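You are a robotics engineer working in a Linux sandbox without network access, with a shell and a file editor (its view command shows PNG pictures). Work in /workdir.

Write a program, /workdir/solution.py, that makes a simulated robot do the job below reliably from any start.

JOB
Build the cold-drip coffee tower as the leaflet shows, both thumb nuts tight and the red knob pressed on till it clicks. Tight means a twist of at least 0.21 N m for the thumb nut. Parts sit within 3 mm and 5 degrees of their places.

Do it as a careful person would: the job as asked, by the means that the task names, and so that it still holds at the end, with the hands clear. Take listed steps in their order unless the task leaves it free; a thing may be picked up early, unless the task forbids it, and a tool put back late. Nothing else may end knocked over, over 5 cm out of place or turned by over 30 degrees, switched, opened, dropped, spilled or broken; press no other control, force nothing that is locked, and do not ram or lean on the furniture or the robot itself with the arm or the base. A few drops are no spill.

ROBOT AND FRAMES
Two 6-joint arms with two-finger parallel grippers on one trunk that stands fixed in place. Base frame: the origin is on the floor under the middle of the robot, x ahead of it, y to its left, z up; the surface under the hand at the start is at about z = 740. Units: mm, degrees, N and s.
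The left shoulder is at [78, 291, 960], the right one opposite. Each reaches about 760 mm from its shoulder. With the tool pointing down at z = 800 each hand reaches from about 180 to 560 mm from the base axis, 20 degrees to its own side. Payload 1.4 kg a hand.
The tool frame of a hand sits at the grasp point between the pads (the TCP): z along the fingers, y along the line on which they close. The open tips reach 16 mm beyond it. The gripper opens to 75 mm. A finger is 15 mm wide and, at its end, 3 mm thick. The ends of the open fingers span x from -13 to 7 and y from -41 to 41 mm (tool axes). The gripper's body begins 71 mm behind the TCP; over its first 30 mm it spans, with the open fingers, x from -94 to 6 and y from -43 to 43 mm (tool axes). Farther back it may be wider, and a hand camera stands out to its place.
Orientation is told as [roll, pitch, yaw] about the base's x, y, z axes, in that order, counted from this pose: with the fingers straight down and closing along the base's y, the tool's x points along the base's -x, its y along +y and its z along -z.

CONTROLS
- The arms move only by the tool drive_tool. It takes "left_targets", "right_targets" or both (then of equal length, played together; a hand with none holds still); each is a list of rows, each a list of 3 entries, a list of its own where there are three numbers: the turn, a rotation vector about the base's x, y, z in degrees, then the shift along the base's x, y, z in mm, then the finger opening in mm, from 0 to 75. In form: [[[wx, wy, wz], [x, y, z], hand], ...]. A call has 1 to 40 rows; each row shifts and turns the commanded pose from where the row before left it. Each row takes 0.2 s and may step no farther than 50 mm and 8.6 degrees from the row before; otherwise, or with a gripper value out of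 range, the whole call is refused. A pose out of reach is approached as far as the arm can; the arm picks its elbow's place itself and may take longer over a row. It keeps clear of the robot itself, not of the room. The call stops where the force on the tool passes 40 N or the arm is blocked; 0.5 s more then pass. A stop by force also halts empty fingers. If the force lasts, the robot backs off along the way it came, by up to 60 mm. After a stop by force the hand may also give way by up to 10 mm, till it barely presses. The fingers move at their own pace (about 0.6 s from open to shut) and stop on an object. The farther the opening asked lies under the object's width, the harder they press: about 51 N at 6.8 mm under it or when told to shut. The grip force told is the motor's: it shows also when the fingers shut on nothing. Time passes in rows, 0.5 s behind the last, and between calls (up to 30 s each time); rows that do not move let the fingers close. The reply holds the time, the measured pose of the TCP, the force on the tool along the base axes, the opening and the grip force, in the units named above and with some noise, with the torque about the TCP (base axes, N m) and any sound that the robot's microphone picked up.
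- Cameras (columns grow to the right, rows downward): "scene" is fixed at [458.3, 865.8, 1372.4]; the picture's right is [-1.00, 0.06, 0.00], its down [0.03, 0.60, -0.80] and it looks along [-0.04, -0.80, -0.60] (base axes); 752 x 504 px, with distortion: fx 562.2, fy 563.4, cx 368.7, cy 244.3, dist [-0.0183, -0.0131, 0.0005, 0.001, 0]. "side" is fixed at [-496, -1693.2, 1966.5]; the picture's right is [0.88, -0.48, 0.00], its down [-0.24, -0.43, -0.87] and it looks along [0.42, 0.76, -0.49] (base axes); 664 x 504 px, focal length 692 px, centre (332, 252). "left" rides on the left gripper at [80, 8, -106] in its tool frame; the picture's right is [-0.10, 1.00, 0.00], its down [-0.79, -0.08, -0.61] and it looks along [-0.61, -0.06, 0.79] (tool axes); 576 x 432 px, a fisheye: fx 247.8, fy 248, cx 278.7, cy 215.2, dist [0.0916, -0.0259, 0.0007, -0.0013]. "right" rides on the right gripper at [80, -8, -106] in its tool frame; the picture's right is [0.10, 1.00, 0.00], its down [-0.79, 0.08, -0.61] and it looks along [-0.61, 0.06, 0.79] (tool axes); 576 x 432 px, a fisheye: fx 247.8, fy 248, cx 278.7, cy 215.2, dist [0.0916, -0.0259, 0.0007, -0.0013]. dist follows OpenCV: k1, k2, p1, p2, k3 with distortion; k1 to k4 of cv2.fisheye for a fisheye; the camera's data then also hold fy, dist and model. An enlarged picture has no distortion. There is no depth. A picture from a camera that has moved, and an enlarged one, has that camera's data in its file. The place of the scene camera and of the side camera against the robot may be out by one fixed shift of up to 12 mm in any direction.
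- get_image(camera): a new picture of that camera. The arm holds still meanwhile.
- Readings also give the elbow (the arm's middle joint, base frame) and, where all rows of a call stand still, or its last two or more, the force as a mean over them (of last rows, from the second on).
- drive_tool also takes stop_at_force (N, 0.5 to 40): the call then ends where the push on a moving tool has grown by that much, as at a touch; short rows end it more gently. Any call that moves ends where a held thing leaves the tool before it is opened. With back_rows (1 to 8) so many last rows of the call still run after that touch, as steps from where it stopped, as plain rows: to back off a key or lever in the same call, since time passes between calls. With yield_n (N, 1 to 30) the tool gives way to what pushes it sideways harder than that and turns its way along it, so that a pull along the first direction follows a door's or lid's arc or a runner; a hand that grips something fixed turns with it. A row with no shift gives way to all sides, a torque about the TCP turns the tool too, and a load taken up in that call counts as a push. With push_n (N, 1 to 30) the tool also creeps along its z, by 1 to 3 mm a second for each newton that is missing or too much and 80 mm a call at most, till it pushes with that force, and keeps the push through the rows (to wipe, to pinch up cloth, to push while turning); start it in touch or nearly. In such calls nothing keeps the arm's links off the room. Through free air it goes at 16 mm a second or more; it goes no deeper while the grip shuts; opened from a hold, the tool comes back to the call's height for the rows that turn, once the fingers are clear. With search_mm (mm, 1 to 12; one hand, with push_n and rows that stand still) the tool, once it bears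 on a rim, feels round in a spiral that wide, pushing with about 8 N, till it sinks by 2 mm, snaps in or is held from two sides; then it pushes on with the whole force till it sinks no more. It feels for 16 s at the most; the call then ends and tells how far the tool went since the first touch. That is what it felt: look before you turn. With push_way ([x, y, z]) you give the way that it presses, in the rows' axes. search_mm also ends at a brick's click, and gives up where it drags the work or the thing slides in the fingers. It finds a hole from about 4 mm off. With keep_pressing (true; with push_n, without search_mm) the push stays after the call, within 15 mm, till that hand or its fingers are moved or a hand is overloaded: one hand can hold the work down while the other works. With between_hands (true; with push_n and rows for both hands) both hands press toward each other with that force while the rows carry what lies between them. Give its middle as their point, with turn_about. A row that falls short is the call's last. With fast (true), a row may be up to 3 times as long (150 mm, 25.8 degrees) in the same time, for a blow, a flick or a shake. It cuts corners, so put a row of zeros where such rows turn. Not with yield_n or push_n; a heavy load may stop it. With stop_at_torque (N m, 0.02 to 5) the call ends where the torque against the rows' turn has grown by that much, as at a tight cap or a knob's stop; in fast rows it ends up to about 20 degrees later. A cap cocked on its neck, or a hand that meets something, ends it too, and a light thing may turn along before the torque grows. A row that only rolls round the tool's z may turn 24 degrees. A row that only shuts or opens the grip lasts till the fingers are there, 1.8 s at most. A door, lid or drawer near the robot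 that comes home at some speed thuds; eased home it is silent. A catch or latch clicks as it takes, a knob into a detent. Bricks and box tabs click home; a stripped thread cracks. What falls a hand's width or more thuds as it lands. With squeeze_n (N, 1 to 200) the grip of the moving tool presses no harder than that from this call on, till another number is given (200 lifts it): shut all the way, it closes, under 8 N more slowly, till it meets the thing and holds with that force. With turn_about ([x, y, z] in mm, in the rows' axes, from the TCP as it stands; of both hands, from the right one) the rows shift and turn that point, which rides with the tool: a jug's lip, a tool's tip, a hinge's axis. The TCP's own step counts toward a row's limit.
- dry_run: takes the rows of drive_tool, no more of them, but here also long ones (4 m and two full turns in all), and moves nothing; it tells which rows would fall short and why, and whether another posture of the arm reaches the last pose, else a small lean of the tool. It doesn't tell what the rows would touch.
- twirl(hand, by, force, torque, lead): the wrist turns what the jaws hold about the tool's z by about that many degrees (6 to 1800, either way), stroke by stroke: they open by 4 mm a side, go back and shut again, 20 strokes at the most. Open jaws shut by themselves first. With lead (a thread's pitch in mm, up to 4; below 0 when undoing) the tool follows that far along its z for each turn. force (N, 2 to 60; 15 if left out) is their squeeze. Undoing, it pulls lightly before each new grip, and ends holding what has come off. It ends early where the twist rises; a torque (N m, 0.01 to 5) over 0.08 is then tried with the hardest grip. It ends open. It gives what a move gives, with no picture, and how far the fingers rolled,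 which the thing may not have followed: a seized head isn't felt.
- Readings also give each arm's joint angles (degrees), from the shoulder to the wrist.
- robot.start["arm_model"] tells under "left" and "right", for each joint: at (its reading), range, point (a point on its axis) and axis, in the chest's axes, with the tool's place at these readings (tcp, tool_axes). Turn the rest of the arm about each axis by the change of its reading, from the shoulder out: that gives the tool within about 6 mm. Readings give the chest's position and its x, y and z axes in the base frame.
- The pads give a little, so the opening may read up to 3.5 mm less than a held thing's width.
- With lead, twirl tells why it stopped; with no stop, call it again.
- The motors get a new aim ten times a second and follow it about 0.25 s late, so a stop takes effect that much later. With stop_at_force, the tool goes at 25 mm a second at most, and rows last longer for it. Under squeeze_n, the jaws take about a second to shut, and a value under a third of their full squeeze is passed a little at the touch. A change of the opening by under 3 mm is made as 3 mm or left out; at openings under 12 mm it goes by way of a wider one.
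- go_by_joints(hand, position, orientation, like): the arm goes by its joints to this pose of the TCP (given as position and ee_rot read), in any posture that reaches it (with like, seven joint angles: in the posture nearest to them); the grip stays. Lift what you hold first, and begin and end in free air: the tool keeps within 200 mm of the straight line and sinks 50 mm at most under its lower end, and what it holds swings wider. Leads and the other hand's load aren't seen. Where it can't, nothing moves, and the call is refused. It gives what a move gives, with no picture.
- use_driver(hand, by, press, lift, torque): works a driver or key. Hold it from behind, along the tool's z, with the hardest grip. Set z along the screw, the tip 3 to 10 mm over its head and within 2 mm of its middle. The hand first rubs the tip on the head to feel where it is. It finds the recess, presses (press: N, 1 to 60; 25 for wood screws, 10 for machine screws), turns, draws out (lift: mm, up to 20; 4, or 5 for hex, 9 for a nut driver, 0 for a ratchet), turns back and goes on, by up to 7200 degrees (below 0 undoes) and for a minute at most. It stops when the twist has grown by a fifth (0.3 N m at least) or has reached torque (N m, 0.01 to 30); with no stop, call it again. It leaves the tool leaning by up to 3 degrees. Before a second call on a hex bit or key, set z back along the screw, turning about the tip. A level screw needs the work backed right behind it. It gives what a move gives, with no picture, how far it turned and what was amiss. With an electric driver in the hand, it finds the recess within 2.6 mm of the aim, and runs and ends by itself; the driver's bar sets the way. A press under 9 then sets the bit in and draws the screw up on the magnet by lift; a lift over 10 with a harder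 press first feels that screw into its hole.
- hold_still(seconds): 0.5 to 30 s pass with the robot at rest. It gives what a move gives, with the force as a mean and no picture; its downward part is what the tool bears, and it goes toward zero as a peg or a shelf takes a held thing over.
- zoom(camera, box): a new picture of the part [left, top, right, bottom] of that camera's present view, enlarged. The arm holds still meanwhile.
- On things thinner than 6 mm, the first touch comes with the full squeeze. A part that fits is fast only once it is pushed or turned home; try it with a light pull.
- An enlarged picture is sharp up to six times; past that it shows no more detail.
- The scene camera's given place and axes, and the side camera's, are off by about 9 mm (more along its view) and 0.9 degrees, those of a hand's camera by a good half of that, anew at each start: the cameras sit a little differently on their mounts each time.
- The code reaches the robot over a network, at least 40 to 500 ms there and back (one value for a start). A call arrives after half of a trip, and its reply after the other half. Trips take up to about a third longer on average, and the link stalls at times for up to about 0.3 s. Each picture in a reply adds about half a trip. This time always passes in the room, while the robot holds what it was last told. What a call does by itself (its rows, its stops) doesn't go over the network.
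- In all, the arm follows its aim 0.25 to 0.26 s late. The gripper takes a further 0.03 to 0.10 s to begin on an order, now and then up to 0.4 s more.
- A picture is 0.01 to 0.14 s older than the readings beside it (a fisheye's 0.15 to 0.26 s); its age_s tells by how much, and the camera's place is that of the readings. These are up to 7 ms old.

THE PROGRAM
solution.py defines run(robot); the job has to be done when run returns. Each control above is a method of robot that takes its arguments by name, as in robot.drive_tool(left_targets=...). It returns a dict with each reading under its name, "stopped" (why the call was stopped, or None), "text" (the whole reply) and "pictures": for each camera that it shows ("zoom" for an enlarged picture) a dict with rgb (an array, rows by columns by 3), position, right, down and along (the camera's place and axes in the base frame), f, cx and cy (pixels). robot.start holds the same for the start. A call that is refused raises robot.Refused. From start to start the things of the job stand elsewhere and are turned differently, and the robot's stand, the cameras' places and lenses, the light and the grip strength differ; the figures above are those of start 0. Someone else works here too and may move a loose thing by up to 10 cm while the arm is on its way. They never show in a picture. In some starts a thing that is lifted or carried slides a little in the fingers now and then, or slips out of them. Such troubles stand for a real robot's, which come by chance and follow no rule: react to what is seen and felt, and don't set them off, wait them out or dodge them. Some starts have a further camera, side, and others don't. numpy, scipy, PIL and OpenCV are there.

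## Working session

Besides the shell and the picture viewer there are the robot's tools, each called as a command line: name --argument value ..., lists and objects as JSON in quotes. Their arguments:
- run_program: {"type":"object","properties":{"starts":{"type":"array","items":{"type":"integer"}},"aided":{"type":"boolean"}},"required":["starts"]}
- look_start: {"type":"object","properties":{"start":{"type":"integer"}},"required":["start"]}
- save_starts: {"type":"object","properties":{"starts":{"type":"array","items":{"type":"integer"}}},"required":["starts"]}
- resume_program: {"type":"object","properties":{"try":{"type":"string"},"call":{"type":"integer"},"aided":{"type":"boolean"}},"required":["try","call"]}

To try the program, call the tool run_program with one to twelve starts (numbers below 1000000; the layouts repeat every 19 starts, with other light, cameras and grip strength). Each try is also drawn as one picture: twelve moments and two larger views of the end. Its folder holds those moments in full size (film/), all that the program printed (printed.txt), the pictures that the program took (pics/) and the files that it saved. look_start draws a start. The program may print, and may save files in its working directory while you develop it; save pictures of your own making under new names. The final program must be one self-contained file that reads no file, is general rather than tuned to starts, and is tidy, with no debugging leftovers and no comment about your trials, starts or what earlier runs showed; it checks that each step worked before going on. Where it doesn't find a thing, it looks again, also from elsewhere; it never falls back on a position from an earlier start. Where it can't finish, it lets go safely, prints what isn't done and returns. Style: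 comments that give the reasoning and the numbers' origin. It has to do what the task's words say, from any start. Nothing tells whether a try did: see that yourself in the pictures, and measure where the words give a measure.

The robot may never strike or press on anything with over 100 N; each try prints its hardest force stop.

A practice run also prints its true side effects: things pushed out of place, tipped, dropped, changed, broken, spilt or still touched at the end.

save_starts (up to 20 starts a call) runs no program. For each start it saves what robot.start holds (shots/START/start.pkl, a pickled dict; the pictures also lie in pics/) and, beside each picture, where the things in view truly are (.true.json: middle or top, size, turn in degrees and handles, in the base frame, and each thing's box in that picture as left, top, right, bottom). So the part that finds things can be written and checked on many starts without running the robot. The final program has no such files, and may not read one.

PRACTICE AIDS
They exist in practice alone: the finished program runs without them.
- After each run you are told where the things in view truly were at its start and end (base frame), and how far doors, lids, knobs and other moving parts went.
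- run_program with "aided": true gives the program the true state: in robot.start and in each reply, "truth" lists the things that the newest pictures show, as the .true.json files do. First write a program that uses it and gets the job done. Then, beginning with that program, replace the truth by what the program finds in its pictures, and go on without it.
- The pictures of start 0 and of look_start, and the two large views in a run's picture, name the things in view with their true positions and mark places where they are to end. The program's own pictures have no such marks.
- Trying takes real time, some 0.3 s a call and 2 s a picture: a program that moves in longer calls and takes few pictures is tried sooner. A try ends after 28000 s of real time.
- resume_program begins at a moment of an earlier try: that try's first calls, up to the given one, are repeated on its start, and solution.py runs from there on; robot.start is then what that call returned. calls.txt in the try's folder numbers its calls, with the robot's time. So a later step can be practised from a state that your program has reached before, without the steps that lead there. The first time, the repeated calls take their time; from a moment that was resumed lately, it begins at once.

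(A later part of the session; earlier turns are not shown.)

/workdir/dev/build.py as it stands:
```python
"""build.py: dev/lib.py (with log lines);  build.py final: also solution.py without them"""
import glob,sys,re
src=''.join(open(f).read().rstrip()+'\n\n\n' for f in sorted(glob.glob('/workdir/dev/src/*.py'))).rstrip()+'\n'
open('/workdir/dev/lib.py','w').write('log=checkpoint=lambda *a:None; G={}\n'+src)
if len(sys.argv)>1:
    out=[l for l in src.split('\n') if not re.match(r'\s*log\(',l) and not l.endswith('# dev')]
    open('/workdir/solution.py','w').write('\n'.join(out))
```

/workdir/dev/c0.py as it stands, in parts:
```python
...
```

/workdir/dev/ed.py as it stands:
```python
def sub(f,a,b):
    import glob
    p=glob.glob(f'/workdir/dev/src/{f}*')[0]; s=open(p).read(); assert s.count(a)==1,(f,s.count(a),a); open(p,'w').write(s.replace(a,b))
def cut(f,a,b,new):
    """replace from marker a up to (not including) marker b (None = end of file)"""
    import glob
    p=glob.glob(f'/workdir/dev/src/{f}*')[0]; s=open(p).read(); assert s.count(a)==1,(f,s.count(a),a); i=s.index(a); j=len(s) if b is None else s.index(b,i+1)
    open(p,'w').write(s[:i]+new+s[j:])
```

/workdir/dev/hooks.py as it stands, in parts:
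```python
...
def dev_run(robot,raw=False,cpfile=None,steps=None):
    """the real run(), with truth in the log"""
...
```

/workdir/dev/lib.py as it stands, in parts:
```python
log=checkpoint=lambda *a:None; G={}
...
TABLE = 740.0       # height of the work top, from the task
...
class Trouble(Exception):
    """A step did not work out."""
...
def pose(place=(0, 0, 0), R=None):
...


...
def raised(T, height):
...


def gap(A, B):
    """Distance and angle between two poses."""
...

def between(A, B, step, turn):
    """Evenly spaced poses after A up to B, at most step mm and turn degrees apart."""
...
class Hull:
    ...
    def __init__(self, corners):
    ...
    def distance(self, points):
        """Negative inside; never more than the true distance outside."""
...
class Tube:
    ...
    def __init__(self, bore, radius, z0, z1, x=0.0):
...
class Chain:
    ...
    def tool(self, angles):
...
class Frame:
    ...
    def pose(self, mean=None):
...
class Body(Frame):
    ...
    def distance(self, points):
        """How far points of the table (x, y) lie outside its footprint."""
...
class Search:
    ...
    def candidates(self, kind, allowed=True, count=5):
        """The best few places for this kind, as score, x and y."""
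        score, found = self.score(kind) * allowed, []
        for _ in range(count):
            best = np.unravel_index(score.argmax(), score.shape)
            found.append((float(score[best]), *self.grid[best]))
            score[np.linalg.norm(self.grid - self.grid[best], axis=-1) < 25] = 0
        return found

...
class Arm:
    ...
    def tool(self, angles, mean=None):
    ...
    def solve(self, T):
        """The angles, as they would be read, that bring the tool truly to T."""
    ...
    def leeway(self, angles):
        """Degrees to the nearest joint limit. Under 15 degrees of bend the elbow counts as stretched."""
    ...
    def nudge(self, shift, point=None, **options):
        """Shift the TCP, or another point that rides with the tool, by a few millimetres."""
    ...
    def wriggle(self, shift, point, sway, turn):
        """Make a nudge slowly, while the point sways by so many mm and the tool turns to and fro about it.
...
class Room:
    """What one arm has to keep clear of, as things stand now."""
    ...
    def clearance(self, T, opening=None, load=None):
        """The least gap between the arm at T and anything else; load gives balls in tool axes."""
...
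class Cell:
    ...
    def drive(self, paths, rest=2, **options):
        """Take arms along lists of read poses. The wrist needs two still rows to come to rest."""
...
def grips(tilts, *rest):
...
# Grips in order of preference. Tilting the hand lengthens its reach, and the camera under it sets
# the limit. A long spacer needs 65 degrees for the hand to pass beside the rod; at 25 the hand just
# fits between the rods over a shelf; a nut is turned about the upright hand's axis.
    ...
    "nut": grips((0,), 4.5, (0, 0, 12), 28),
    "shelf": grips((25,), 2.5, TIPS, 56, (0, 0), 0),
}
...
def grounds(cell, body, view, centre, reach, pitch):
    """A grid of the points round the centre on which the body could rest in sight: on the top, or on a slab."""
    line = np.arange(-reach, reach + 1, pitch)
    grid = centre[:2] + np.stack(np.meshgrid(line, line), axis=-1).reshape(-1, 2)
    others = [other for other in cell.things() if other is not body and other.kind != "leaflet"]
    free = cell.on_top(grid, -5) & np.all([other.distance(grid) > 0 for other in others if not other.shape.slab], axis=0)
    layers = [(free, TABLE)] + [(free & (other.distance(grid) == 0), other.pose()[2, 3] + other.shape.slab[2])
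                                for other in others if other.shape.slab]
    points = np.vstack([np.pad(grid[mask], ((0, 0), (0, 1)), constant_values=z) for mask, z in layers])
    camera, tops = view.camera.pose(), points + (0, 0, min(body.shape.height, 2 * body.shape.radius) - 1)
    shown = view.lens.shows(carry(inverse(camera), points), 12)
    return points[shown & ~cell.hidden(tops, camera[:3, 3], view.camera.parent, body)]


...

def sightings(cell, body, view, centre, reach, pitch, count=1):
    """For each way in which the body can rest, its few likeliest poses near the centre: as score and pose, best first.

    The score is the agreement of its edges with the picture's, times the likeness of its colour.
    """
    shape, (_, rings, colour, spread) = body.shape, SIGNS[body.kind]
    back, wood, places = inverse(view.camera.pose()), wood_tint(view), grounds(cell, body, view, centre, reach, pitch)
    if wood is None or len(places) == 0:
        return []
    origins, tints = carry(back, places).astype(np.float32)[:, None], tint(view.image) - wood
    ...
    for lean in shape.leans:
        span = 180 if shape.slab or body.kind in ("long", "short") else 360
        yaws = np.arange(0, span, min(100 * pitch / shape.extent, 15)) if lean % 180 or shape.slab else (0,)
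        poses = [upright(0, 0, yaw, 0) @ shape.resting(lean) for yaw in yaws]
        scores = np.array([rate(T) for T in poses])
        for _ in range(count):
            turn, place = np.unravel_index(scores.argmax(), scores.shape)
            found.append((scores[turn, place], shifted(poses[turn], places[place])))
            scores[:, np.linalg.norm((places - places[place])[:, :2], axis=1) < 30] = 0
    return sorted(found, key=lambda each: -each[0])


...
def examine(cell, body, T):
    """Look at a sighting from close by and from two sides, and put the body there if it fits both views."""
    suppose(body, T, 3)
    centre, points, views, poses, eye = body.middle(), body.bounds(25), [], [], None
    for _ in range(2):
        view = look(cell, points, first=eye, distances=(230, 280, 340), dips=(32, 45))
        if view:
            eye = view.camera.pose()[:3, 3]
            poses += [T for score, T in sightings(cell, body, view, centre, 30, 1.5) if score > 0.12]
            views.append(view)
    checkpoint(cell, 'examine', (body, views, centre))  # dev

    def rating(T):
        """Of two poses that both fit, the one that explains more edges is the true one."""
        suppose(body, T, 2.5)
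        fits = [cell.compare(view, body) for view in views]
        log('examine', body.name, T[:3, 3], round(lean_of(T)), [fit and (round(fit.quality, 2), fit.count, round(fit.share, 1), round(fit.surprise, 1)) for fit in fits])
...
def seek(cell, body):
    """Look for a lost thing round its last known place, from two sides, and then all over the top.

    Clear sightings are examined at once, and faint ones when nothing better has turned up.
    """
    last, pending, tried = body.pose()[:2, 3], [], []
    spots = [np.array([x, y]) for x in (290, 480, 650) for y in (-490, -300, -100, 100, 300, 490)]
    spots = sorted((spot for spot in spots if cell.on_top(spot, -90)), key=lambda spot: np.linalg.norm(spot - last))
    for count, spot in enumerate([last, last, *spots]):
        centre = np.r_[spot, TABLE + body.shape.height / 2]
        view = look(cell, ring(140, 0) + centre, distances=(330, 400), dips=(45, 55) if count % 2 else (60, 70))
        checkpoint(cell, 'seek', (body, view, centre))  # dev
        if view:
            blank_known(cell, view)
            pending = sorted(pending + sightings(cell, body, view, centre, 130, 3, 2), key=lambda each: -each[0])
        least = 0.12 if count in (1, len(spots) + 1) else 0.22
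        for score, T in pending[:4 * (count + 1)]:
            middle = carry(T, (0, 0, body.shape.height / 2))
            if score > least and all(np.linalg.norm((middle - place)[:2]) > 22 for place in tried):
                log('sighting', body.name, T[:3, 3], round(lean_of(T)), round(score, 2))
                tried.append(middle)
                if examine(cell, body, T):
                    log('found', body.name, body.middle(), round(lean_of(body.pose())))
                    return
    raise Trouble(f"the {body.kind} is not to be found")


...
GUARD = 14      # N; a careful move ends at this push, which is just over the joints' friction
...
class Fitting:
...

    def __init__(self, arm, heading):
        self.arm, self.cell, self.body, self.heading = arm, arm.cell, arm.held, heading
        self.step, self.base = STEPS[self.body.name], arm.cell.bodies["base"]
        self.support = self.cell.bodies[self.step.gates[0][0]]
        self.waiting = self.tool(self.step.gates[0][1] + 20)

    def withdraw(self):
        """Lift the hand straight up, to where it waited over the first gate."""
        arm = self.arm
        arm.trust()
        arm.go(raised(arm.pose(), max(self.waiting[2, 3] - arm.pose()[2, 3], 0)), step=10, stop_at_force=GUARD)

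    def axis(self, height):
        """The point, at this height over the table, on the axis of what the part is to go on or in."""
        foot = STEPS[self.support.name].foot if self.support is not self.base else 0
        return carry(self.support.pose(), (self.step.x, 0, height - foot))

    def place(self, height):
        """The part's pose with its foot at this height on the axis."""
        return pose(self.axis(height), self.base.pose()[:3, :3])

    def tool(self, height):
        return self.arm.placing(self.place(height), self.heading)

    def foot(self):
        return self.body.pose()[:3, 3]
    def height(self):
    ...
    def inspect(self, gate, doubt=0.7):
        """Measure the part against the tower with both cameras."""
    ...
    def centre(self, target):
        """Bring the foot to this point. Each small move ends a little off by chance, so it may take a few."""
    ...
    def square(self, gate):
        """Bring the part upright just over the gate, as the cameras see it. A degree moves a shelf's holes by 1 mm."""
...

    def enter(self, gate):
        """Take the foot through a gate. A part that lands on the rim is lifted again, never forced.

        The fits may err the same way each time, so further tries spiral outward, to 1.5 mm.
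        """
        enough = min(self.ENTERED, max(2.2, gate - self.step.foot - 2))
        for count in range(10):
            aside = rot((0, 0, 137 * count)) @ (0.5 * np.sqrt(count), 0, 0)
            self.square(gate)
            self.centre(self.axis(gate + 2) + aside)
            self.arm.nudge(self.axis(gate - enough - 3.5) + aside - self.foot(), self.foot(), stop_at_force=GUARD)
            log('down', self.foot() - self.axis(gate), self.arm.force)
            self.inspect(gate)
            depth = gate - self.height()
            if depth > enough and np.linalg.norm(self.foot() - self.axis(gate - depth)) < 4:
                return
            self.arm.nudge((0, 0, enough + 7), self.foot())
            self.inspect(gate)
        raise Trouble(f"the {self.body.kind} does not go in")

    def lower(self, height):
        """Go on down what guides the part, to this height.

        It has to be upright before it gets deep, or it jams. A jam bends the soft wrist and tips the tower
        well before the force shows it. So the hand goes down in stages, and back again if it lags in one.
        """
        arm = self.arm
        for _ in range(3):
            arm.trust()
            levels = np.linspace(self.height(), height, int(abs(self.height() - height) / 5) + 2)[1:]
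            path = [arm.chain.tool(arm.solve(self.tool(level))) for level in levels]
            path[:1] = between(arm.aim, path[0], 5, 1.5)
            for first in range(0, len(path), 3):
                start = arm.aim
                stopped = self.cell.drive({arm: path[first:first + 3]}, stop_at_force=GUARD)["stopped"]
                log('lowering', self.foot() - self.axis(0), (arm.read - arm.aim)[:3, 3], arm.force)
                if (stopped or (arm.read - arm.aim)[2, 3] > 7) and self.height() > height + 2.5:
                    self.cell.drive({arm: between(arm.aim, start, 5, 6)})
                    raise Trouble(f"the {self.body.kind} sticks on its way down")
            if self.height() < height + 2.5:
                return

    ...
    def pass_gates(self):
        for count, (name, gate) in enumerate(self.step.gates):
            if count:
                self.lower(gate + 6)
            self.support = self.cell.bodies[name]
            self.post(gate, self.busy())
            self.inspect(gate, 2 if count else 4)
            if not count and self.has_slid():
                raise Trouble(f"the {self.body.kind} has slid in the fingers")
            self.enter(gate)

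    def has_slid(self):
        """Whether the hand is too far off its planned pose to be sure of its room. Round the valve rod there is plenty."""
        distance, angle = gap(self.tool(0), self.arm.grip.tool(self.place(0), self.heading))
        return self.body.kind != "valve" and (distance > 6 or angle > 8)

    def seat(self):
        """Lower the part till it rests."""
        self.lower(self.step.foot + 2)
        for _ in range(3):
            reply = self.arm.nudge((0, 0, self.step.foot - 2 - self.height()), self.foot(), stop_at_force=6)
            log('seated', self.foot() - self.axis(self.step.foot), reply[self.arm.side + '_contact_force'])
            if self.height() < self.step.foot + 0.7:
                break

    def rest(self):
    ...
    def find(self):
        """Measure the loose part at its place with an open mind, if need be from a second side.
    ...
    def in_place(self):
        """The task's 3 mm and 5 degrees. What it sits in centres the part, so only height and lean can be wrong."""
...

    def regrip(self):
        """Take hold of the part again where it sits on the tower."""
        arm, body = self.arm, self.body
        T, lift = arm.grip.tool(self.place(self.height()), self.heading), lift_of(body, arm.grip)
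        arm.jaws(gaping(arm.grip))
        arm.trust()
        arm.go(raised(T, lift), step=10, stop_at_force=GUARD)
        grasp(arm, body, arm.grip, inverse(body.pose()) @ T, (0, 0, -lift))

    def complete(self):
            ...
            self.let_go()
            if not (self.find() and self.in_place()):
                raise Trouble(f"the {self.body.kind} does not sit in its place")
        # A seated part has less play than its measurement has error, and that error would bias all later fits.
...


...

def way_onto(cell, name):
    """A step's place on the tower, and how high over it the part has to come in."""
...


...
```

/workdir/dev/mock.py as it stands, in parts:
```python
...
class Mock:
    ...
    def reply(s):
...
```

```bash
cd /workdir; cp -r dev/src dev/src_ctx11; cat > /tmp/e1.py <<'EOF'
import sys; sys.path.insert(0,'/workdir/dev')
from ed import *
cut('80','    def enter(self, gate):','    def lower(self, height):','''    def enter(self, gate):
        """Take the foot through a gate. A part that lands on the rim is lifted again, never forced.

        The fits may err the same way each time, so further tries sway ever wider on their way down.
        A shelf has to find two holes at once, so it is also turned to and fro.
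        """
        arm, enough = self.arm, min(self.ENTERED, max(2.2, gate - self.step.foot - 2))
        for count in range(8):
            if self.has_slid():
                raise Trouble(f"the {self.body.kind} has slid in the fingers")
            self.square(gate)
            self.centre(self.axis(gate + 2))
            way = self.axis(gate - enough - 3) - self.foot()
            if count or self.body.shape.slab:
                arm.wriggle(way, self.foot(), min(1.5 + 0.3 * count, 3), 3.5 * bool(self.body.shape.slab))
            else:
                arm.nudge(way, self.foot(), stop_at_force=GUARD)
            log('down', self.foot() - self.axis(gate), self.arm.force)
            self.inspect(gate)
            depth = gate - self.height()
            if depth > enough and np.linalg.norm(self.foot() - self.axis(gate - depth)) < 4:
                return
            arm.nudge((0, 0, enough + 7), self.foot())
            self.inspect(gate)
        raise Trouble(f"the {self.body.kind} does not go in")

''')
cut('80','''            if not count and self.has_slid():''','    def seat(self):\n        """Lower','''            self.enter(gate)

    def has_slid(self):
        """Whether the part has slid so far in the fingers that the hand lacks the room or the reach to bring it home.

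        Each press on a rim turns it by a degree. The valve rod cannot be put down, but has ample room round it.
        """
        arm, heights = self.arm, np.linspace(self.step.foot + 4, self.step.gates[0][1] + 12, 8)
        room, planned = Room(arm, [self.body], alone=True), [arm.grip.tool(self.place(z), self.heading) for z in heights]
        poses = [self.tool(z) for z in heights]
        spare, meant = (min(room.clearance(T, arm.grip.width + 6) for T in each) for each in (poses, planned))
        reach = min(arm.leeway(arm.solve(T)) for T in poses)
        log('slid?', np.round(gap(poses[0], planned[0]), 1), round(spare, 1), round(meant, 1), round(reach, 1))
        return self.body.kind != "valve" and (max(gap(poses[0], planned[0])) > 12 or spare < min(meant - 3, 0.5) or reach < 0)

''')
sub('80','''            reply = self.arm.nudge((0, 0, self.step.foot - 2 - self.height()), self.foot(), stop_at_force=6)
            log('seated', self.foot() - self.axis(self.step.foot), reply[self.arm.side + '_contact_force'])
''','''            self.arm.nudge(self.axis(self.step.foot - 2) - self.foot(), self.foot(), stop_at_force=6)
            log('seated', self.foot() - self.axis(self.step.foot), self.arm.force)
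''')
sub('80','''            if not (self.find() and self.in_place()):
                raise''','''            if not self.done():
                raise''')
sub('80','''    def regrip(self):''','''    def done(self):
        return self.find() and self.in_place()

    def regrip(self):''')
cut('80','''    def seat(self):
        arm, cell = self.arm, self.cell
        self.lower(self.step.foot + 3)''','def way_onto','''    def __init__(self, arm, heading):
        super().__init__(arm, heading)
        self.since = len(self.cell.sounds)

    def done(self):
        """The click is the proof. From then on the knob must not be lifted, as the valve rod would come along."""
        return any(word in sound for sound in self.cell.sounds[self.since:] for word in ("snap", "click"))

    def seat(self):
        arm = self.arm
        self.lower(self.step.foot + 3)
        eased = raised(arm.aim, -2.5)
        for _ in range(30):
            if self.done() or arm.force[2] > self.MOST:
                break
            # The soft arm turns part of a push aside, which could tip the tower, so it gives way to that.
            stopped = arm.nudge((*np.clip(0.4 * arm.force[:2], -1.5, 1.5), -2), self.foot(), rest=3)["stopped"]
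            log('press', arm.force, self.height())
            if stopped:
                eased = arm.aim
                break
        self.cell.drive({arm: between(arm.aim, eased, 5, 6)})


''')
sub('70','"shelf": grips((25,), 2.5','"shelf": grips((27,), 2.5')
sub('70','at 25 the hand just','at 27 the hand just')
cut('72','''    layers = [(free, TABLE)]''','''    points = np.vstack([np.pad(grid''','''    layers = [(free & (other.distance(grid) == 0), other.pose()[2, 3] + other.shape.slab[2])
              for other in others if other.shape.slab]
    layers.append((free & ~np.any([mask for mask, _ in layers], axis=0), TABLE))
''')
sub('72','''            scores[:, np.linalg.norm((places - places[place])[:, :2], axis=1) < 30] = 0
''','''            # From one side, a part on a slab looks much like one on the top behind it, so each level gets its turn.
            scores[:, np.linalg.norm((places - places[place]) * (1, 1, 5), axis=1) < 30] = 0
''')
sub('72','sightings(cell, body, view, centre, 30, 1.5) if','sightings(cell, body, view, centre, 30, 1.5) if')
sub('72','def sightings(cell, body, view, centre, reach, pitch, count=1):','def sightings(cell, body, view, centre, reach, pitch):')
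sub('72','its few likeliest poses near the centre','its two likeliest poses near the centre')
sub('72','        for _ in range(count):\n            turn, place','        for _ in range(2):\n            turn, place')
sub('72','centre, 130, 3, 2)','centre, 130, 3)')
EOF
python3 /tmp/e1.py && python3 dev/build.py && cat dev/q16.py; ls runs/039_start26/cp; grep -n "SLIP\|sighting\|TROUBLE" runs/039_start26/log.txt | head -20 | cut -c1-200
```

```text
from c0 import *
import time
for f in sys.argv[1:]:
    cell,tag,extra=resume(None,f)
    truth=extra[-1]; body=extra[0]; print([(t['centre'],t['tilt']) for t in truth if NAMES.get(t['name'])==body.kind])
    if tag=='seek':
        body,view,centre,_=extra
        t=time.time(); blank_known(cell,view); s=sightings(cell,body,view,centre,130,3,2)
        print(f[-9:],centre,[(round(float(sc),2),round(lean_of(T)),carry(T,(0,0,body.shape.height/2)).round()) for sc,T in s[:4]],round(time.time()-t,1))
    else:
        body,views,centre,_=extra
        if len(sys.argv)==2: centre=np.array([t['centre'] for t in truth if NAMES.get(t['name'])==body.kind][0],float)+(8,-6,0)
        for view in views:
            cell.recall(view.reads)
            for sc,T in sightings(cell,body,view,centre,30,1.5):
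                suppose(body,T,2.5); fits=[cell.compare(v,body) for v in views]
                print(round(float(sc),2),round(lean_of(T)),carry(T,(0,0,body.shape.height/2)).round(),[fit and (round(float(fit.quality),2),int(fit.count),round(float(fit.share),1),round(float(fit.surprise),1)) for fit in fits])
0041.pkl
0151.pkl
0238.pkl
0251.pkl
0254.seek
0258.examine
0262.examine
0264.seek
0268.examine
0272.examine
0274.seek
0277.seek
0280.seek
0283.seek
0286.seek
0288.seek
0289.seek
0291.seek
0292.seek
0294.seek
0295.seek
0297.seek
0299.seek
0302.seek
0304.seek
0307.seek
0310.seek
0312.seek
0317.examine
0321.examine
0326.examine
0330.examine
0334.examine
0340.examine
0345.examine
0349.examine
0353.examine
0358.examine
0362.examine
0366.examine
0370.examine
0374.examine
0378.examine
0383.examine
0387.examine
0391.examine
0396.examine
0396.pkl
48:[151 t248 r251] TROUBLE long 2 the base is not at its site truth [([523.0, 399.0, 800.0], -96.0, 0), ([519.0, 350.0, 800.0], -96.0, 0)] base [([315.0, 0.0, 852.0], -88.0, 0)]
149:[251 t401 r394] SLIP long 1 [311.4  -55.39 982.85] 0.0 truth [([328.0, -41.0, 808.0], -166.0, 3), ([297.0, 65.0, 808.0], 163.0, 0)] base [([298.0, 4.0, 852.0], -89.0, 0)]
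150:[251 t401 r394] TROUBLE long 1 the long slipped out of the fingers truth [([328.0, -41.0, 808.0], -166.0, 3), ([297.0, 65.0, 808.0], 163.0, 0)] base [([298.0, 4.0, 852.0], -89.0, 0)]
152:[254 t412 r402] sighting long 1 [328.4  -41.39 740.  ] 0 0.41
158:[258 t423 r412] sighting long 1 [ 223.4  -143.39  740.  ] 0 0.24
161:[264 t435 r424] sighting long 1 [326.5  -53.42 767.  ] 90 0.34
165:[268 t447 r433] sighting long 1 [ 223.4  -179.39  740.  ] 0 0.31
172:[312 t573 r527] sighting long 1 [ 229.79 -435.99  749.  ] 90 0.21
174:[317 t584 r537] sighting long 1 [ 229.79 -465.99  749.  ] 90 0.2
177:[321 t589 r542] sighting long 1 [229. 233. 740.] 0 0.2
180:[326 t600 r552] sighting long 1 [235.79 145.01 749.  ] 90 0.19
184:[330 t605 r557] sighting long 1 [232.79 103.01 749.  ] 90 0.19
188:[334 t611 r563] sighting long 1 [ 226.79 -332.99  749.  ] 90 0.19
192:[340 t643 r583] sighting long 1 [608. -29. 740.] 0 0.17
193:[345 t662 r596] sighting long 1 [ 605. -140.  740.] 0 0.17
196:[349 t669 r602] sighting long 1 [ 230.83 -156.83  749.  ] 90 0.16
201:[353 t679 r610] sighting long 1 [235. 263. 740.] 0 0.15
203:[358 t698 r623] sighting long 1 [241.79 370.01 749.  ] 90 0.14
207:[362 t707 r631] sighting long 1 [241.79 433.01 749.  ] 90 0.14
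209:[366 t721 r642] sighting long 1 [435.83 363.17 761.  ] 90 0.13
```

```bash
cd /workdir/dev; sed -i 's/centre,130,3,2)/centre,130,3)/' q16.py; python3 q16.py ../runs/039_start26/cp/{0254,0264}.seek ../runs/039_start26/cp/{0258,0268}.examine 2>&1 | cut -c1-260; cd ..; cat > solution.py <<'EOF'
import sys,glob; sys.path.insert(0,'/workdir/dev')
from hooks import *
def run(robot):
    dev_run(robot,raw=True,cpfile='/workdir/runs/039_start26/cp/0251.pkl',steps=['long 1','carafe','shelf 1'])
EOF
```

```text
[([329.0, -43.0, 808.0], 0), ([297.0, 65.0, 808.0], 0)]
0254.seek [311.4  -55.39 790.  ] [(0.37, 0, array([325., -47., 808.])), (0.29, 90, array([325., -44., 767.])), (0.25, 90, array([346., -14., 749.])), (0.24, 0, array([ 223., -143.,  790.]))] 0.5
[([329.0, -43.0, 808.0], 0), ([297.0, 65.0, 808.0], 0)]
0264.seek [311.4  -55.39 790.  ] [(0.37, 0, array([325., -47., 808.])), (0.34, 90, array([340.,  -5., 767.])), (0.33, 90, array([346.,  13., 749.])), (0.31, 0, array([ 223., -179.,  790.]))] 0.5
[([329.0, -43.0, 808.0], 0), ([297.0, 65.0, 808.0], 0)]
0.47 0 [322. -41. 808.] [(0.96, 176, 1.0, 2.2), (0.96, 89, 0.5, 2.2)]
0.35 0 [315. -11. 808.] [(0.57, 135, 0.9, 6.4), (0.43, 155, 0.9, 2.4)]
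0.34 90 [315. -13. 767.] [(0.56, 171, 1.0, 1.7), (0.23, 132, 0.9, 2.4)]
0.34 90 [325. -53. 767.] [(0.29, 189, 1.0, 0.3), (0.2, 142, 0.9, 2.6)]
0.44 0 [303. -67. 808.] [(0.64, 174, 0.9, 5.2), (0.81, 113, 0.6, 4.2)]
0.42 0 [325. -46. 808.] [(0.97, 178, 1.0, 1.8), (0.98, 93, 0.5, 0.7)]
0.35 90 [357. -20. 749.] [(0.14, 96, 0.7, 8.6), (0.59, 89, 0.6, 1.4)]
0.33 90 [340. -34. 767.] [(0.1, 151, 1.0, 5.2), (0.72, 124, 0.7, 4.0)]
[([329.0, -43.0, 808.0], 0), ([297.0, 65.0, 808.0], 0)]
0.46 0 [324. -34. 808.] [(0.79, 172, 0.7, 2.9), (0.98, 191, 1.0, 4.7)]
0.37 90 [322.  -7. 767.] [(0.58, 242, 1.0, 0.6), (0.55, 143, 1.0, 4.7)]
0.33 0 [321.  -4. 808.] [(0.42, 123, 0.6, 5.0), (0.11, 202, 1.0, 4.5)]
0.27 90 [321.  25. 767.] [(0.5, 217, 1.0, 2.9), (0.6, 113, 0.7, 4.7)]
0.12 90 [312. -31. 767.] [(0.26, 172, 0.8, 5.8), (0.38, 182, 1.0, 5.3)]
0.11 90 [322.  10. 767.] [(0.59, 229, 1.0, 3.7), (0.54, 144, 0.9, 0.6)]
0.09 0 [319. -31. 808.] [(0.71, 167, 0.7, 2.3), (0.99, 175, 0.9, 5.7)]
0.08 0 [346. -35. 790.] [(0.49, 187, 0.8, 2.2), (0.85, 138, 0.8, 6.8)]
```

resume_program --try "039_start26" --call 251 --aided true

```text
start 26: the program ran to its end; ended at 742 s after 206 calls; force stops 0; side effects: none; picture: runs/042_start26/film.png
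truly, at the start (base frame, mm): dripper base middle [558.0, 95.0, 852.0], turned -1.0 degrees; long spacer middle [523.0, 399.0, 800.0], turned -96.0 degrees; short spacer middle [514.0, 300.0, 785.0], turned -96.0 degrees; walnut shelf middle [706.0, 289.0, 746.0], turned -103.0 degrees; long spacer middle [519.0, 350.0, 800.0], turned -96.0 degrees; short spacer middle [509.0, 250.0, 785.0], turned -96.0 degrees; walnut shelf middle [414.0, 398.0, 746.0], turned -98.0 degrees; coffee carafe middle [458.0, -199.0, 777.0], turned 45.0 degrees; filter cup middle [517.0, -96.0, 773.0], turned 153.0 degrees; mesh filter middle [514.0, 1.0, 754.0], turned 4.0 degrees; shower disc middle [354.0, 73.0, 748.0], turned 120.0 degrees; seat collar middle [414.0, -325.0, 748.0], turned 96.0 degrees; water reservoir middle [558.0, -192.0, 779.0], turned 4.0 degrees; valve rod middle [504.0, 200.0, 799.0], turned -96.0 degrees; reservoir lid middle [360.0, -210.0, 748.0], turned -32.0 degrees; thumb nut middle [303.0, 330.0, 747.0], turned -19.0 degrees
truly, at the end (base frame, mm): dripper base middle [295.0, 3.0, 852.0], turned -87.0 degrees; long spacer middle [299.0, -59.0, 808.0], turned -108.0 degrees; short spacer middle [515.0, 300.0, 785.0], turned -96.0 degrees; walnut shelf middle [706.0, 289.0, 746.0], turned -103.0 degrees; long spacer middle [292.0, 64.0, 808.0], turned 166.0 degrees; short spacer middle [510.0, 250.0, 785.0], turned -96.0 degrees; walnut shelf middle [295.0, 2.0, 864.0], turned 93.0 degrees; coffee carafe middle [294.0, 3.0, 795.0], turned 31.0 degrees; filter cup middle [517.0, -96.0, 773.0], turned 153.0 degrees; mesh filter middle [405.0, -114.0, 754.0], turned 4.0 degrees; shower disc middle [342.0, 181.0, 748.0], turned 135.0 degrees;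 seat collar middle [414.0, -325.0, 748.0], turned 96.0 degrees; water reservoir middle [558.0, -192.0, 779.0], turned 4.0 degrees; valve rod middle [504.0, 201.0, 799.0], turned -96.0 degrees; reservoir lid middle [360.0, -210.0, 748.0], turned -32.0 degrees; thumb nut middle [303.0, 330.0, 747.0], turned -19.0 degrees
```

```bash
cd /workdir; grep -v "  v " runs/042_start26/log.txt | cut -c1-170 | head -120
```

```text
[251 t0 r493] CP long 1
[254 t412 r503] sighting long 1 [325.4  -47.39 758.  ] 0 0.34
[258 t421 r512] examine long 1 [325.4  -47.39 758.  ] 0 [(np.float64(0.96), np.int64(174), np.float64(1.0), np.float64(1.4)), (np.float64(0.98), np.int64(171), np.float64
[258 t421 r512] examine long 1 [334.4  -17.39 758.  ] 0 [(np.float64(0.76), np.int64(152), np.float64(1.0), np.float64(6.8)), (np.float64(0.56), np.int64(145), np.float64
[258 t421 r512] examine long 1 [320.5  -65.42 767.  ] 90 [(np.float64(0.58), np.int64(161), np.float64(1.0), np.float64(2.4)), (np.float64(0.26), np.int64(151), np.float6
[258 t421 r512] examine long 1 [311.5  -96.92 767.  ] 90 [(np.float64(0.46), np.int64(171), np.float64(1.0), np.float64(5.7)), (np.float64(0.29), np.int64(162), np.float6
[258 t421 r512] examine long 1 [323.9  -45.89 758.  ] 0 [(np.float64(0.96), np.int64(171), np.float64(1.0), np.float64(1.5)), (np.float64(0.99), np.int64(168), np.float64
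[258 t421 r512] examine long 1 [329.43 -65.66 767.  ] 90 [(np.float64(0.28), np.int64(123), np.float64(0.8), np.float64(4.1)), (np.float64(0.57), np.int64(159), np.float6
[258 t421 r512] examine long 1 [ 338.43 -100.16  767.  ] 90 [(np.float64(0.26), np.int64(143), np.float64(0.9), np.float64(4.4)), (np.float64(0.36), np.int64(171), np.flo
[258 t421 r512] examine long 1 [334.4  -77.39 758.  ] 0 [(np.float64(0.39), np.int64(196), np.float64(1.0), np.float64(0.6)), (np.float64(0.36), np.int64(200), np.float64
[258 t421 r512] found long 1 [325.41 -45.85 808.06] 0 truth [([329.0, -43.0, 808.0], -166.0, 0), ([297.0, 65.0, 808.0], 163.0, 0)] base [([298.0, 4.0, 852.0], -89.0, 0)]
[258 t421 r512] plan long 1 12.3 left (Grip(tilt=68, tip=73, pad=(-3, 0, 3), width=18, offset=(0, 0), turn=None), np.int64(-120), np.int64(-60))
[267 t443 r531] take miss [ 1.62 -0.69 -8.69]
[268 t444 r532] take miss [-0.79  0.57 -2.44]
[269 t446 r533] take miss [-0.69  0.32  0.57]
[270 t447 r535] closed 17.2 [-0.53 -0.77 -0.16 -0.2   0.15  0.98]
[275 t461 r554] inspect [-0.61  3.88 17.78] lean 1.5 yaw -31.0
[275 t461 r554] slid? [1.1 0.2] 7.8 8.2 28.0
[279 t464 r560] inspect [ 0.1  -0.39  3.79] lean 0.1 yaw -31.0
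[280 t465 r561] centre [1.78 0.27 1.14]
[281 t467 r562] centre [1.34 0.29 0.64]
[282 t468 r564] centre [-0.91 -1.07  0.6 ]
[283 t469 r565] centre [0.64 0.07 0.64]
[284 t470 r567] centre [ 0.03 -0.22  0.32]
[285 t472 r569] down [ 0.61 -1.23 -2.71] [-1.63  3.35  2.21]
[287 t472 r571] inspect [-0.12 -0.93 -1.56] lean 1.0 yaw -30.8
[290 t474 r576] inspect [-0.16 -0.83  7.19] lean 0.2 yaw -30.8
[290 t474 r576] slid? [1.5 1. ] 7.9 8.2 27.2
[291 t476 r577] centre [-0.61 -0.66  3.04]
[292 t477 r578] centre [0.69 0.16 0.46]
[293 t478 r580] centre [ 0.18  0.18 -0.16]
[294 t486 r588] down [ 0.12 -0.18 -7.67] [ 0.24 -0.16 -0.38]
[296 t486 r591] inspect [-0.56 -0.24 -7.88] lean 2.0 yaw -30.7
[297 t489 r593] lowering [  0.45   2.36 204.83] [ 1.07  2.11 -1.54] [ 0.87 -1.11  0.46]
[298 t490 r595] lowering [ -0.32   2.08 191.25] [ 0.3   1.91 -0.43] [ 0.3  -0.71  0.62]
[299 t492 r597] lowering [  0.42   2.73 175.2 ] [ 1.24  2.42 -1.82] [-0.29 -0.77  0.78]
[300 t493 r599] lowering [  0.22   2.67 160.65] [ 1.07  2.33 -1.72] [ 0.16 -0.85  0.66]
[301 t495 r601] lowering [ -1.     1.93 146.76] [-0.3   1.95 -0.93] [ 0.44 -0.96  0.69]
[302 t496 r603] lowering [ -0.45   2.97 132.45] [ 0.42  2.58 -0.64] [ 0.19 -0.68  0.64]
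[303 t498 r605] lowering [ -0.54   3.01 117.49] [ 0.35  2.6  -0.95] [ 0.36 -0.77  0.62]
[304 t500 r607] lowering [ -1.33   2.61 102.02] [-0.23  1.94 -1.77] [ 0.32 -0.06  0.63]
[305 t501 r609] lowering [-0.76  3.26 87.37] [ 0.28  2.58 -1.79] [ 0.4  -0.1   0.87]
[306 t503 r610] lowering [-0.54  3.82 72.83] [ 0.7   2.93 -1.72] [ 0.16 -0.53  0.21]
[307 t504 r612] lowering [-0.52  3.8  56.83] [ 0.71  2.88 -3.04] [-0.12  0.    0.38]
[308 t506 r614] lowering [-1.43  3.25 42.32] [-0.19  2.34 -2.87] [-0.92  0.92  1.42]
[309 t508 r616] lowering [-1.45  3.46 28.43] [-0.28  2.7  -2.09] [0.41 0.21 0.36]
[310 t509 r618] lowering [-0.58  4.76 19.13] [ 0.59  4.04 -1.63] [ 0.05 -0.25  0.48]
[311 t510 r619] STOPPED drive_tool stopped in row 3 (left hand): the force on the tool changed by as much as was asked; the commanded pose now lies on the row's line, as 
[311 t510 r619] seated [-1.41  2.64 -1.95] [ 0.2 -1.  -0.4]
[315 t522 r628] check True [ 0.2  -0.04 -0.67  0.05  1.33  0.  ] [0.7  0.12 0.51 0.12 0.56 1.  ]
[315 t522 r628] DONE long 1 truth [([300.0, -60.0, 808.0], -109.0, 0), ([295.0, 64.0, 808.0], 165.0, 0)] base [([297.0, 2.0, 852.0], -88.0, 0)]
[315 t522 r628] CP carafe
[315 t522 r628] plan carafe 14.1 right (Grip(tilt=25, tip=60, pad=(-3, 0, 3), width=56, offset=(0, 0), turn=None), np.int64(15), np.int64(0))
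[323 t535 r637] take miss [-2.56 -0.36 -8.52]
[324 t536 r637] take miss [-1.4   0.63 -4.26]
[325 t538 r638] take miss [0.61 0.16 0.15]
[326 t540 r639] closed 54.9 [-0.64 -0.    0.12  0.02 -1.09 -0.16]
[332 t559 r659] inspect [-2.53 -4.12 20.69] lean 1.1 yaw 73.7
[332 t559 r659] slid? [1.2 1.1] 1.0 0.9 31.9
[336 t562 r664] inspect [ 0.87 -0.16  5.57] lean 0.3 yaw 73.2
[337 t564 r665] centre [0.8  1.41 0.71]
[338 t565 r666] centre [0.24 2.52 0.37]
[339 t566 r667] centre [-0.44  0.24 -0.96]
[340 t567 r668] centre [-0.54  0.67 -0.78]
[341 t568 r669] centre [ 0.22 -0.27 -0.95]
[342 t570 r670] down [ 0.25  0.3  -6.81] [-0.68 -1.73 -1.08]
[344 t570 r673] inspect [-0.42  0.33 -6.13] lean 1.2 yaw 73.3
[345 t572 r674] lowering [  0.36  -0.59 103.7 ] [ 0.48 -0.05 -0.84] [ 0.65  1.39 -0.24]
[346 t574 r676] lowering [ 1.64 -0.87 91.4 ] [ 1.5  -0.66  1.26] [-0.19 -0.03  0.26]
[347 t576 r677] lowering [ 1.49 -0.23 77.12] [1.41 0.13 1.37] [-0.01  0.03  0.31]
[348 t577 r678] lowering [ 1.53 -0.26 62.86] [1.53 0.22 1.47] [-0.19  0.02  0.08]
[349 t579 r680] lowering [ 1.24 -0.52 47.52] [1.44 0.3  0.47] [-0.5  -0.37 -0.22]
[350 t580 r681] lowering [ 1.7   0.32 33.41] [1.95 0.98 0.76] [ 0.15 -0.1   0.22]
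[351 t582 r682] lowering [ 2.26  0.5  29.09] [2.38 1.21 1.23] [-0.22 -0.13  0.63]
[353 t582 r685] inspect [2.52 2.21 7.32] lean 0.5 yaw 73.2
[353 t582 r685] slid? [0.9 1.1] 0.9 0.9 31.9
[357 t585 r691] inspect [1.28 0.04 3.57] lean 0.3 yaw 73.1
[358 t587 r692] centre [-0.59 -1.34 -0.52]
[359 t588 r693] centre [-0.29 -1.55 -0.52]
[360 t590 r694] centre [0.17 0.94 0.01]
[361 t591 r694] centre [ 0.46  0.52 -0.09]
[362 t592 r695] centre [-1.55 -1.6  -1.27]
[363 t594 r696] down [ 1.29  0.47 -3.84] [-1.31 -2.12  0.04]
[365 t594 r699] inspect [ 0.55  0.4  -3.84] lean 0.9 yaw 73.2
[366 t596 r701] lowering [ 0.53  0.17 18.43] [ 0.64  0.68 -1.55] [ 1.18  1.77 -0.3 ]
[367 t597 r702] seated [-0.19  0.14 -0.18] [0.35 0.71 2.16]
[371 t601 r707] check True [-0.41  1.17  0.47  0.01  0.48  0.07] [0.13 0.12 0.1  0.11 0.12 1.  ]
[371 t601 r707] DONE carafe truth [([296.0, 2.0, 795.0], 30.0, 0)] base [([297.0, 2.0, 852.0], -88.0, 0)]
[371 t601 r707] CP shelf 1
[371 t601 r707] plan shelf 1 14.4 left (Grip(tilt=27, tip=2.5, pad=(1.5, 0, 12), width=56, offset=(0, 0), turn=0), np.float64(81.1503371470721), np.float64(-88.6722022521
[380 t618 r717] take miss [ 0.95 -1.41 -8.33]
[381 t619 r718] take miss [ 0.97 -0.2  -0.22]
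[382 t621 r719] closed 55.2 [ 0.14 -1.    0.16  0.88 -0.19  0.01]
[388 t644 r739] inspect [ 0.02  4.31 21.26] lean 1.7 yaw -0.4
[388 t644 r739] slid? [1.6 0.8] 8.4 7.3 31.1
[392 t647 r743] inspect [-1.21 -0.5   3.36] lean 0.3 yaw 0.1
[393 t649 r745] centre [-0.27  0.96  0.17]
[394 t650 r746] centre [-0.27  1.06  0.17]
[395 t651 r747] centre [-1.    0.03  0.05]
[396 t652 r748] centre [-0.9   0.03  0.15]
[397 t654 r748] centre [-0.16 -0.94  0.85]
[398 t662 r757] down [ 6.86 -6.49 -1.16] [ 1.7  -0.43  7.18]
[400 t662 r759] inspect [ 6.9  -6.54 -0.14] lean 0.5 yaw -0.7
[403 t664 r763] inspect [ 3.52 -2.99  3.24] lean 0.3 yaw 0.1
[403 t664 r763] slid? [1.5 1.2] 7.1 7.3 31.8
[407 t667 r768] inspect [-2.4   1.72  5.19] lean 0.5 yaw 0.1
[408 t669 r769] centre [ 0.21  2.32 -0.48]
[409 t670 r770] centre [0.42 0.45 0.4 ]
[410 t671 r771] centre [0.52 0.45 0.4 ]
[411 t672 r772] centre [-0.02  0.19 -0.01]
[412 t680 r780] down [ 0.34  0.27 -8.26] [ 0.87 -0.31  0.83]
[414 t680 r782] inspect [ 0.23  0.26 -8.21] lean 2.8 yaw -0.3
[415 t682 r784] lowering [  0.49   1.03 216.87] [ 0.51  0.78 -1.68] [ 1.95 -1.05 -0.08]
[417 t682 r787] inspect [-0.32  0.37  3.92] lean 0.7 yaw 0.2
[417 t682 r787] slid? [1.5 1.2] 7.1 7.3 31.9
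[421 t685 r792] inspect [-0.16  0.08  3.75] lean 0.3 yaw 0.2
[422 t687 r793] centre [1.25 0.03 1.42]
[423 t688 r794] centre [0.74 0.58 0.63]
[424 t689 r795] centre [0.43 0.28 0.52]
[425 t690 r796] centre [0.43 0.28 0.52]
```

```bash
cd /workdir; grep -v "  v " runs/042_start26/log.txt | cut -c1-170 | tail -n +121; cat > solution.py <<'EOF'
import sys,glob; sys.path.insert(0,'/workdir/dev')
from hooks import *
def run(robot):
    dev_run(robot,raw=True)
EOF
cat dev/sol_run.py
```

```text
[426 t692 r798] centre [0.12 0.08 0.41]
[427 t700 r808] down [-0.43 -0.34 -1.85] [-0.43  5.86 12.32]
[429 t700 r810] inspect [ 0.28 -0.61 -0.08] lean 0.9 yaw -0.3
[432 t702 r815] inspect [ 0.23 -0.43  0.63] lean 0.4 yaw -0.3
[432 t702 r815] slid? [1.5 1.1] 8.2 7.3 31.4
[436 t705 r821] inspect [ 0.04 -0.3   4.12] lean 0.4 yaw -0.1
[437 t707 r822] centre [1.08 0.38 2.32]
[438 t708 r824] centre [ 0.73 -0.08  3.03]
[439 t709 r825] centre [0.51 0.47 2.04]
[440 t710 r826] centre [0.16 0.44 0.23]
[441 t718 r837] down [ -0.4    1.31 -10.36] [2.56 0.25 0.8 ]
[443 t718 r839] inspect [ 0.16  0.53 -9.84] lean 3.2 yaw -0.5
[444 t721 r841] lowering [  0.35   0.57 197.65] [ 0.56  0.63 -0.23] [ 2.84 -0.44  0.62]
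[445 t722 r843] lowering [  0.52   0.64 186.68] [0.86 0.82 3.35] [0.92 1.17 0.48]
[446 t724 r845] lowering [  0.25   0.48 171.26] [0.66 0.62 2.52] [1.42 1.63 0.97]
[447 t725 r846] lowering [  0.05   0.87 156.86] [0.46 1.01 2.69] [1.1  1.81 0.76]
[448 t727 r848] lowering [ -0.19   0.78 143.66] [0.25 0.91 4.05] [1.4  2.17 1.21]
[449 t728 r850] lowering [ -0.08   0.9  128.15] [0.35 1.01 3.12] [1.27 1.69 1.1 ]
[450 t730 r851] lowering [  0.2    0.76 123.42] [0.68 0.81 3.24] [1.03 2.26 1.7 ]
[451 t731 r853] lowering [ -0.2    0.49 120.08] [-0.13  0.56  0.07] [1.82 2.16 1.11]
[452 t732 r854] STOPPED drive_tool stopped in row 4 (left hand): the force on the tool changed by as much as was asked; the commanded pose now lies on the row's line, as 
[452 t732 r854] seated [ 0.39  1.02 -0.63] [1.54 3.96 5.18]
[457 t742 r862] check True [-0.89  0.35  0.18  0.05  0.07  0.02] [0.2  0.07 0.22 0.32 0.14 0.06]
[457 t742 r862] DONE shelf 1 truth [([706.0, 289.0, 746.0], -103.0, 0), ([295.0, 2.0, 864.0], 93.0, 0)] base [([295.0, 3.0, 852.0], -87.0, 0)]
[457 t742 r862] USAGE cpu 16 MB 161
import sys; sys.path.insert(0,'/workdir/dev')
from hooks import *
def run(robot):
    dev_run(robot,raw=True)
```

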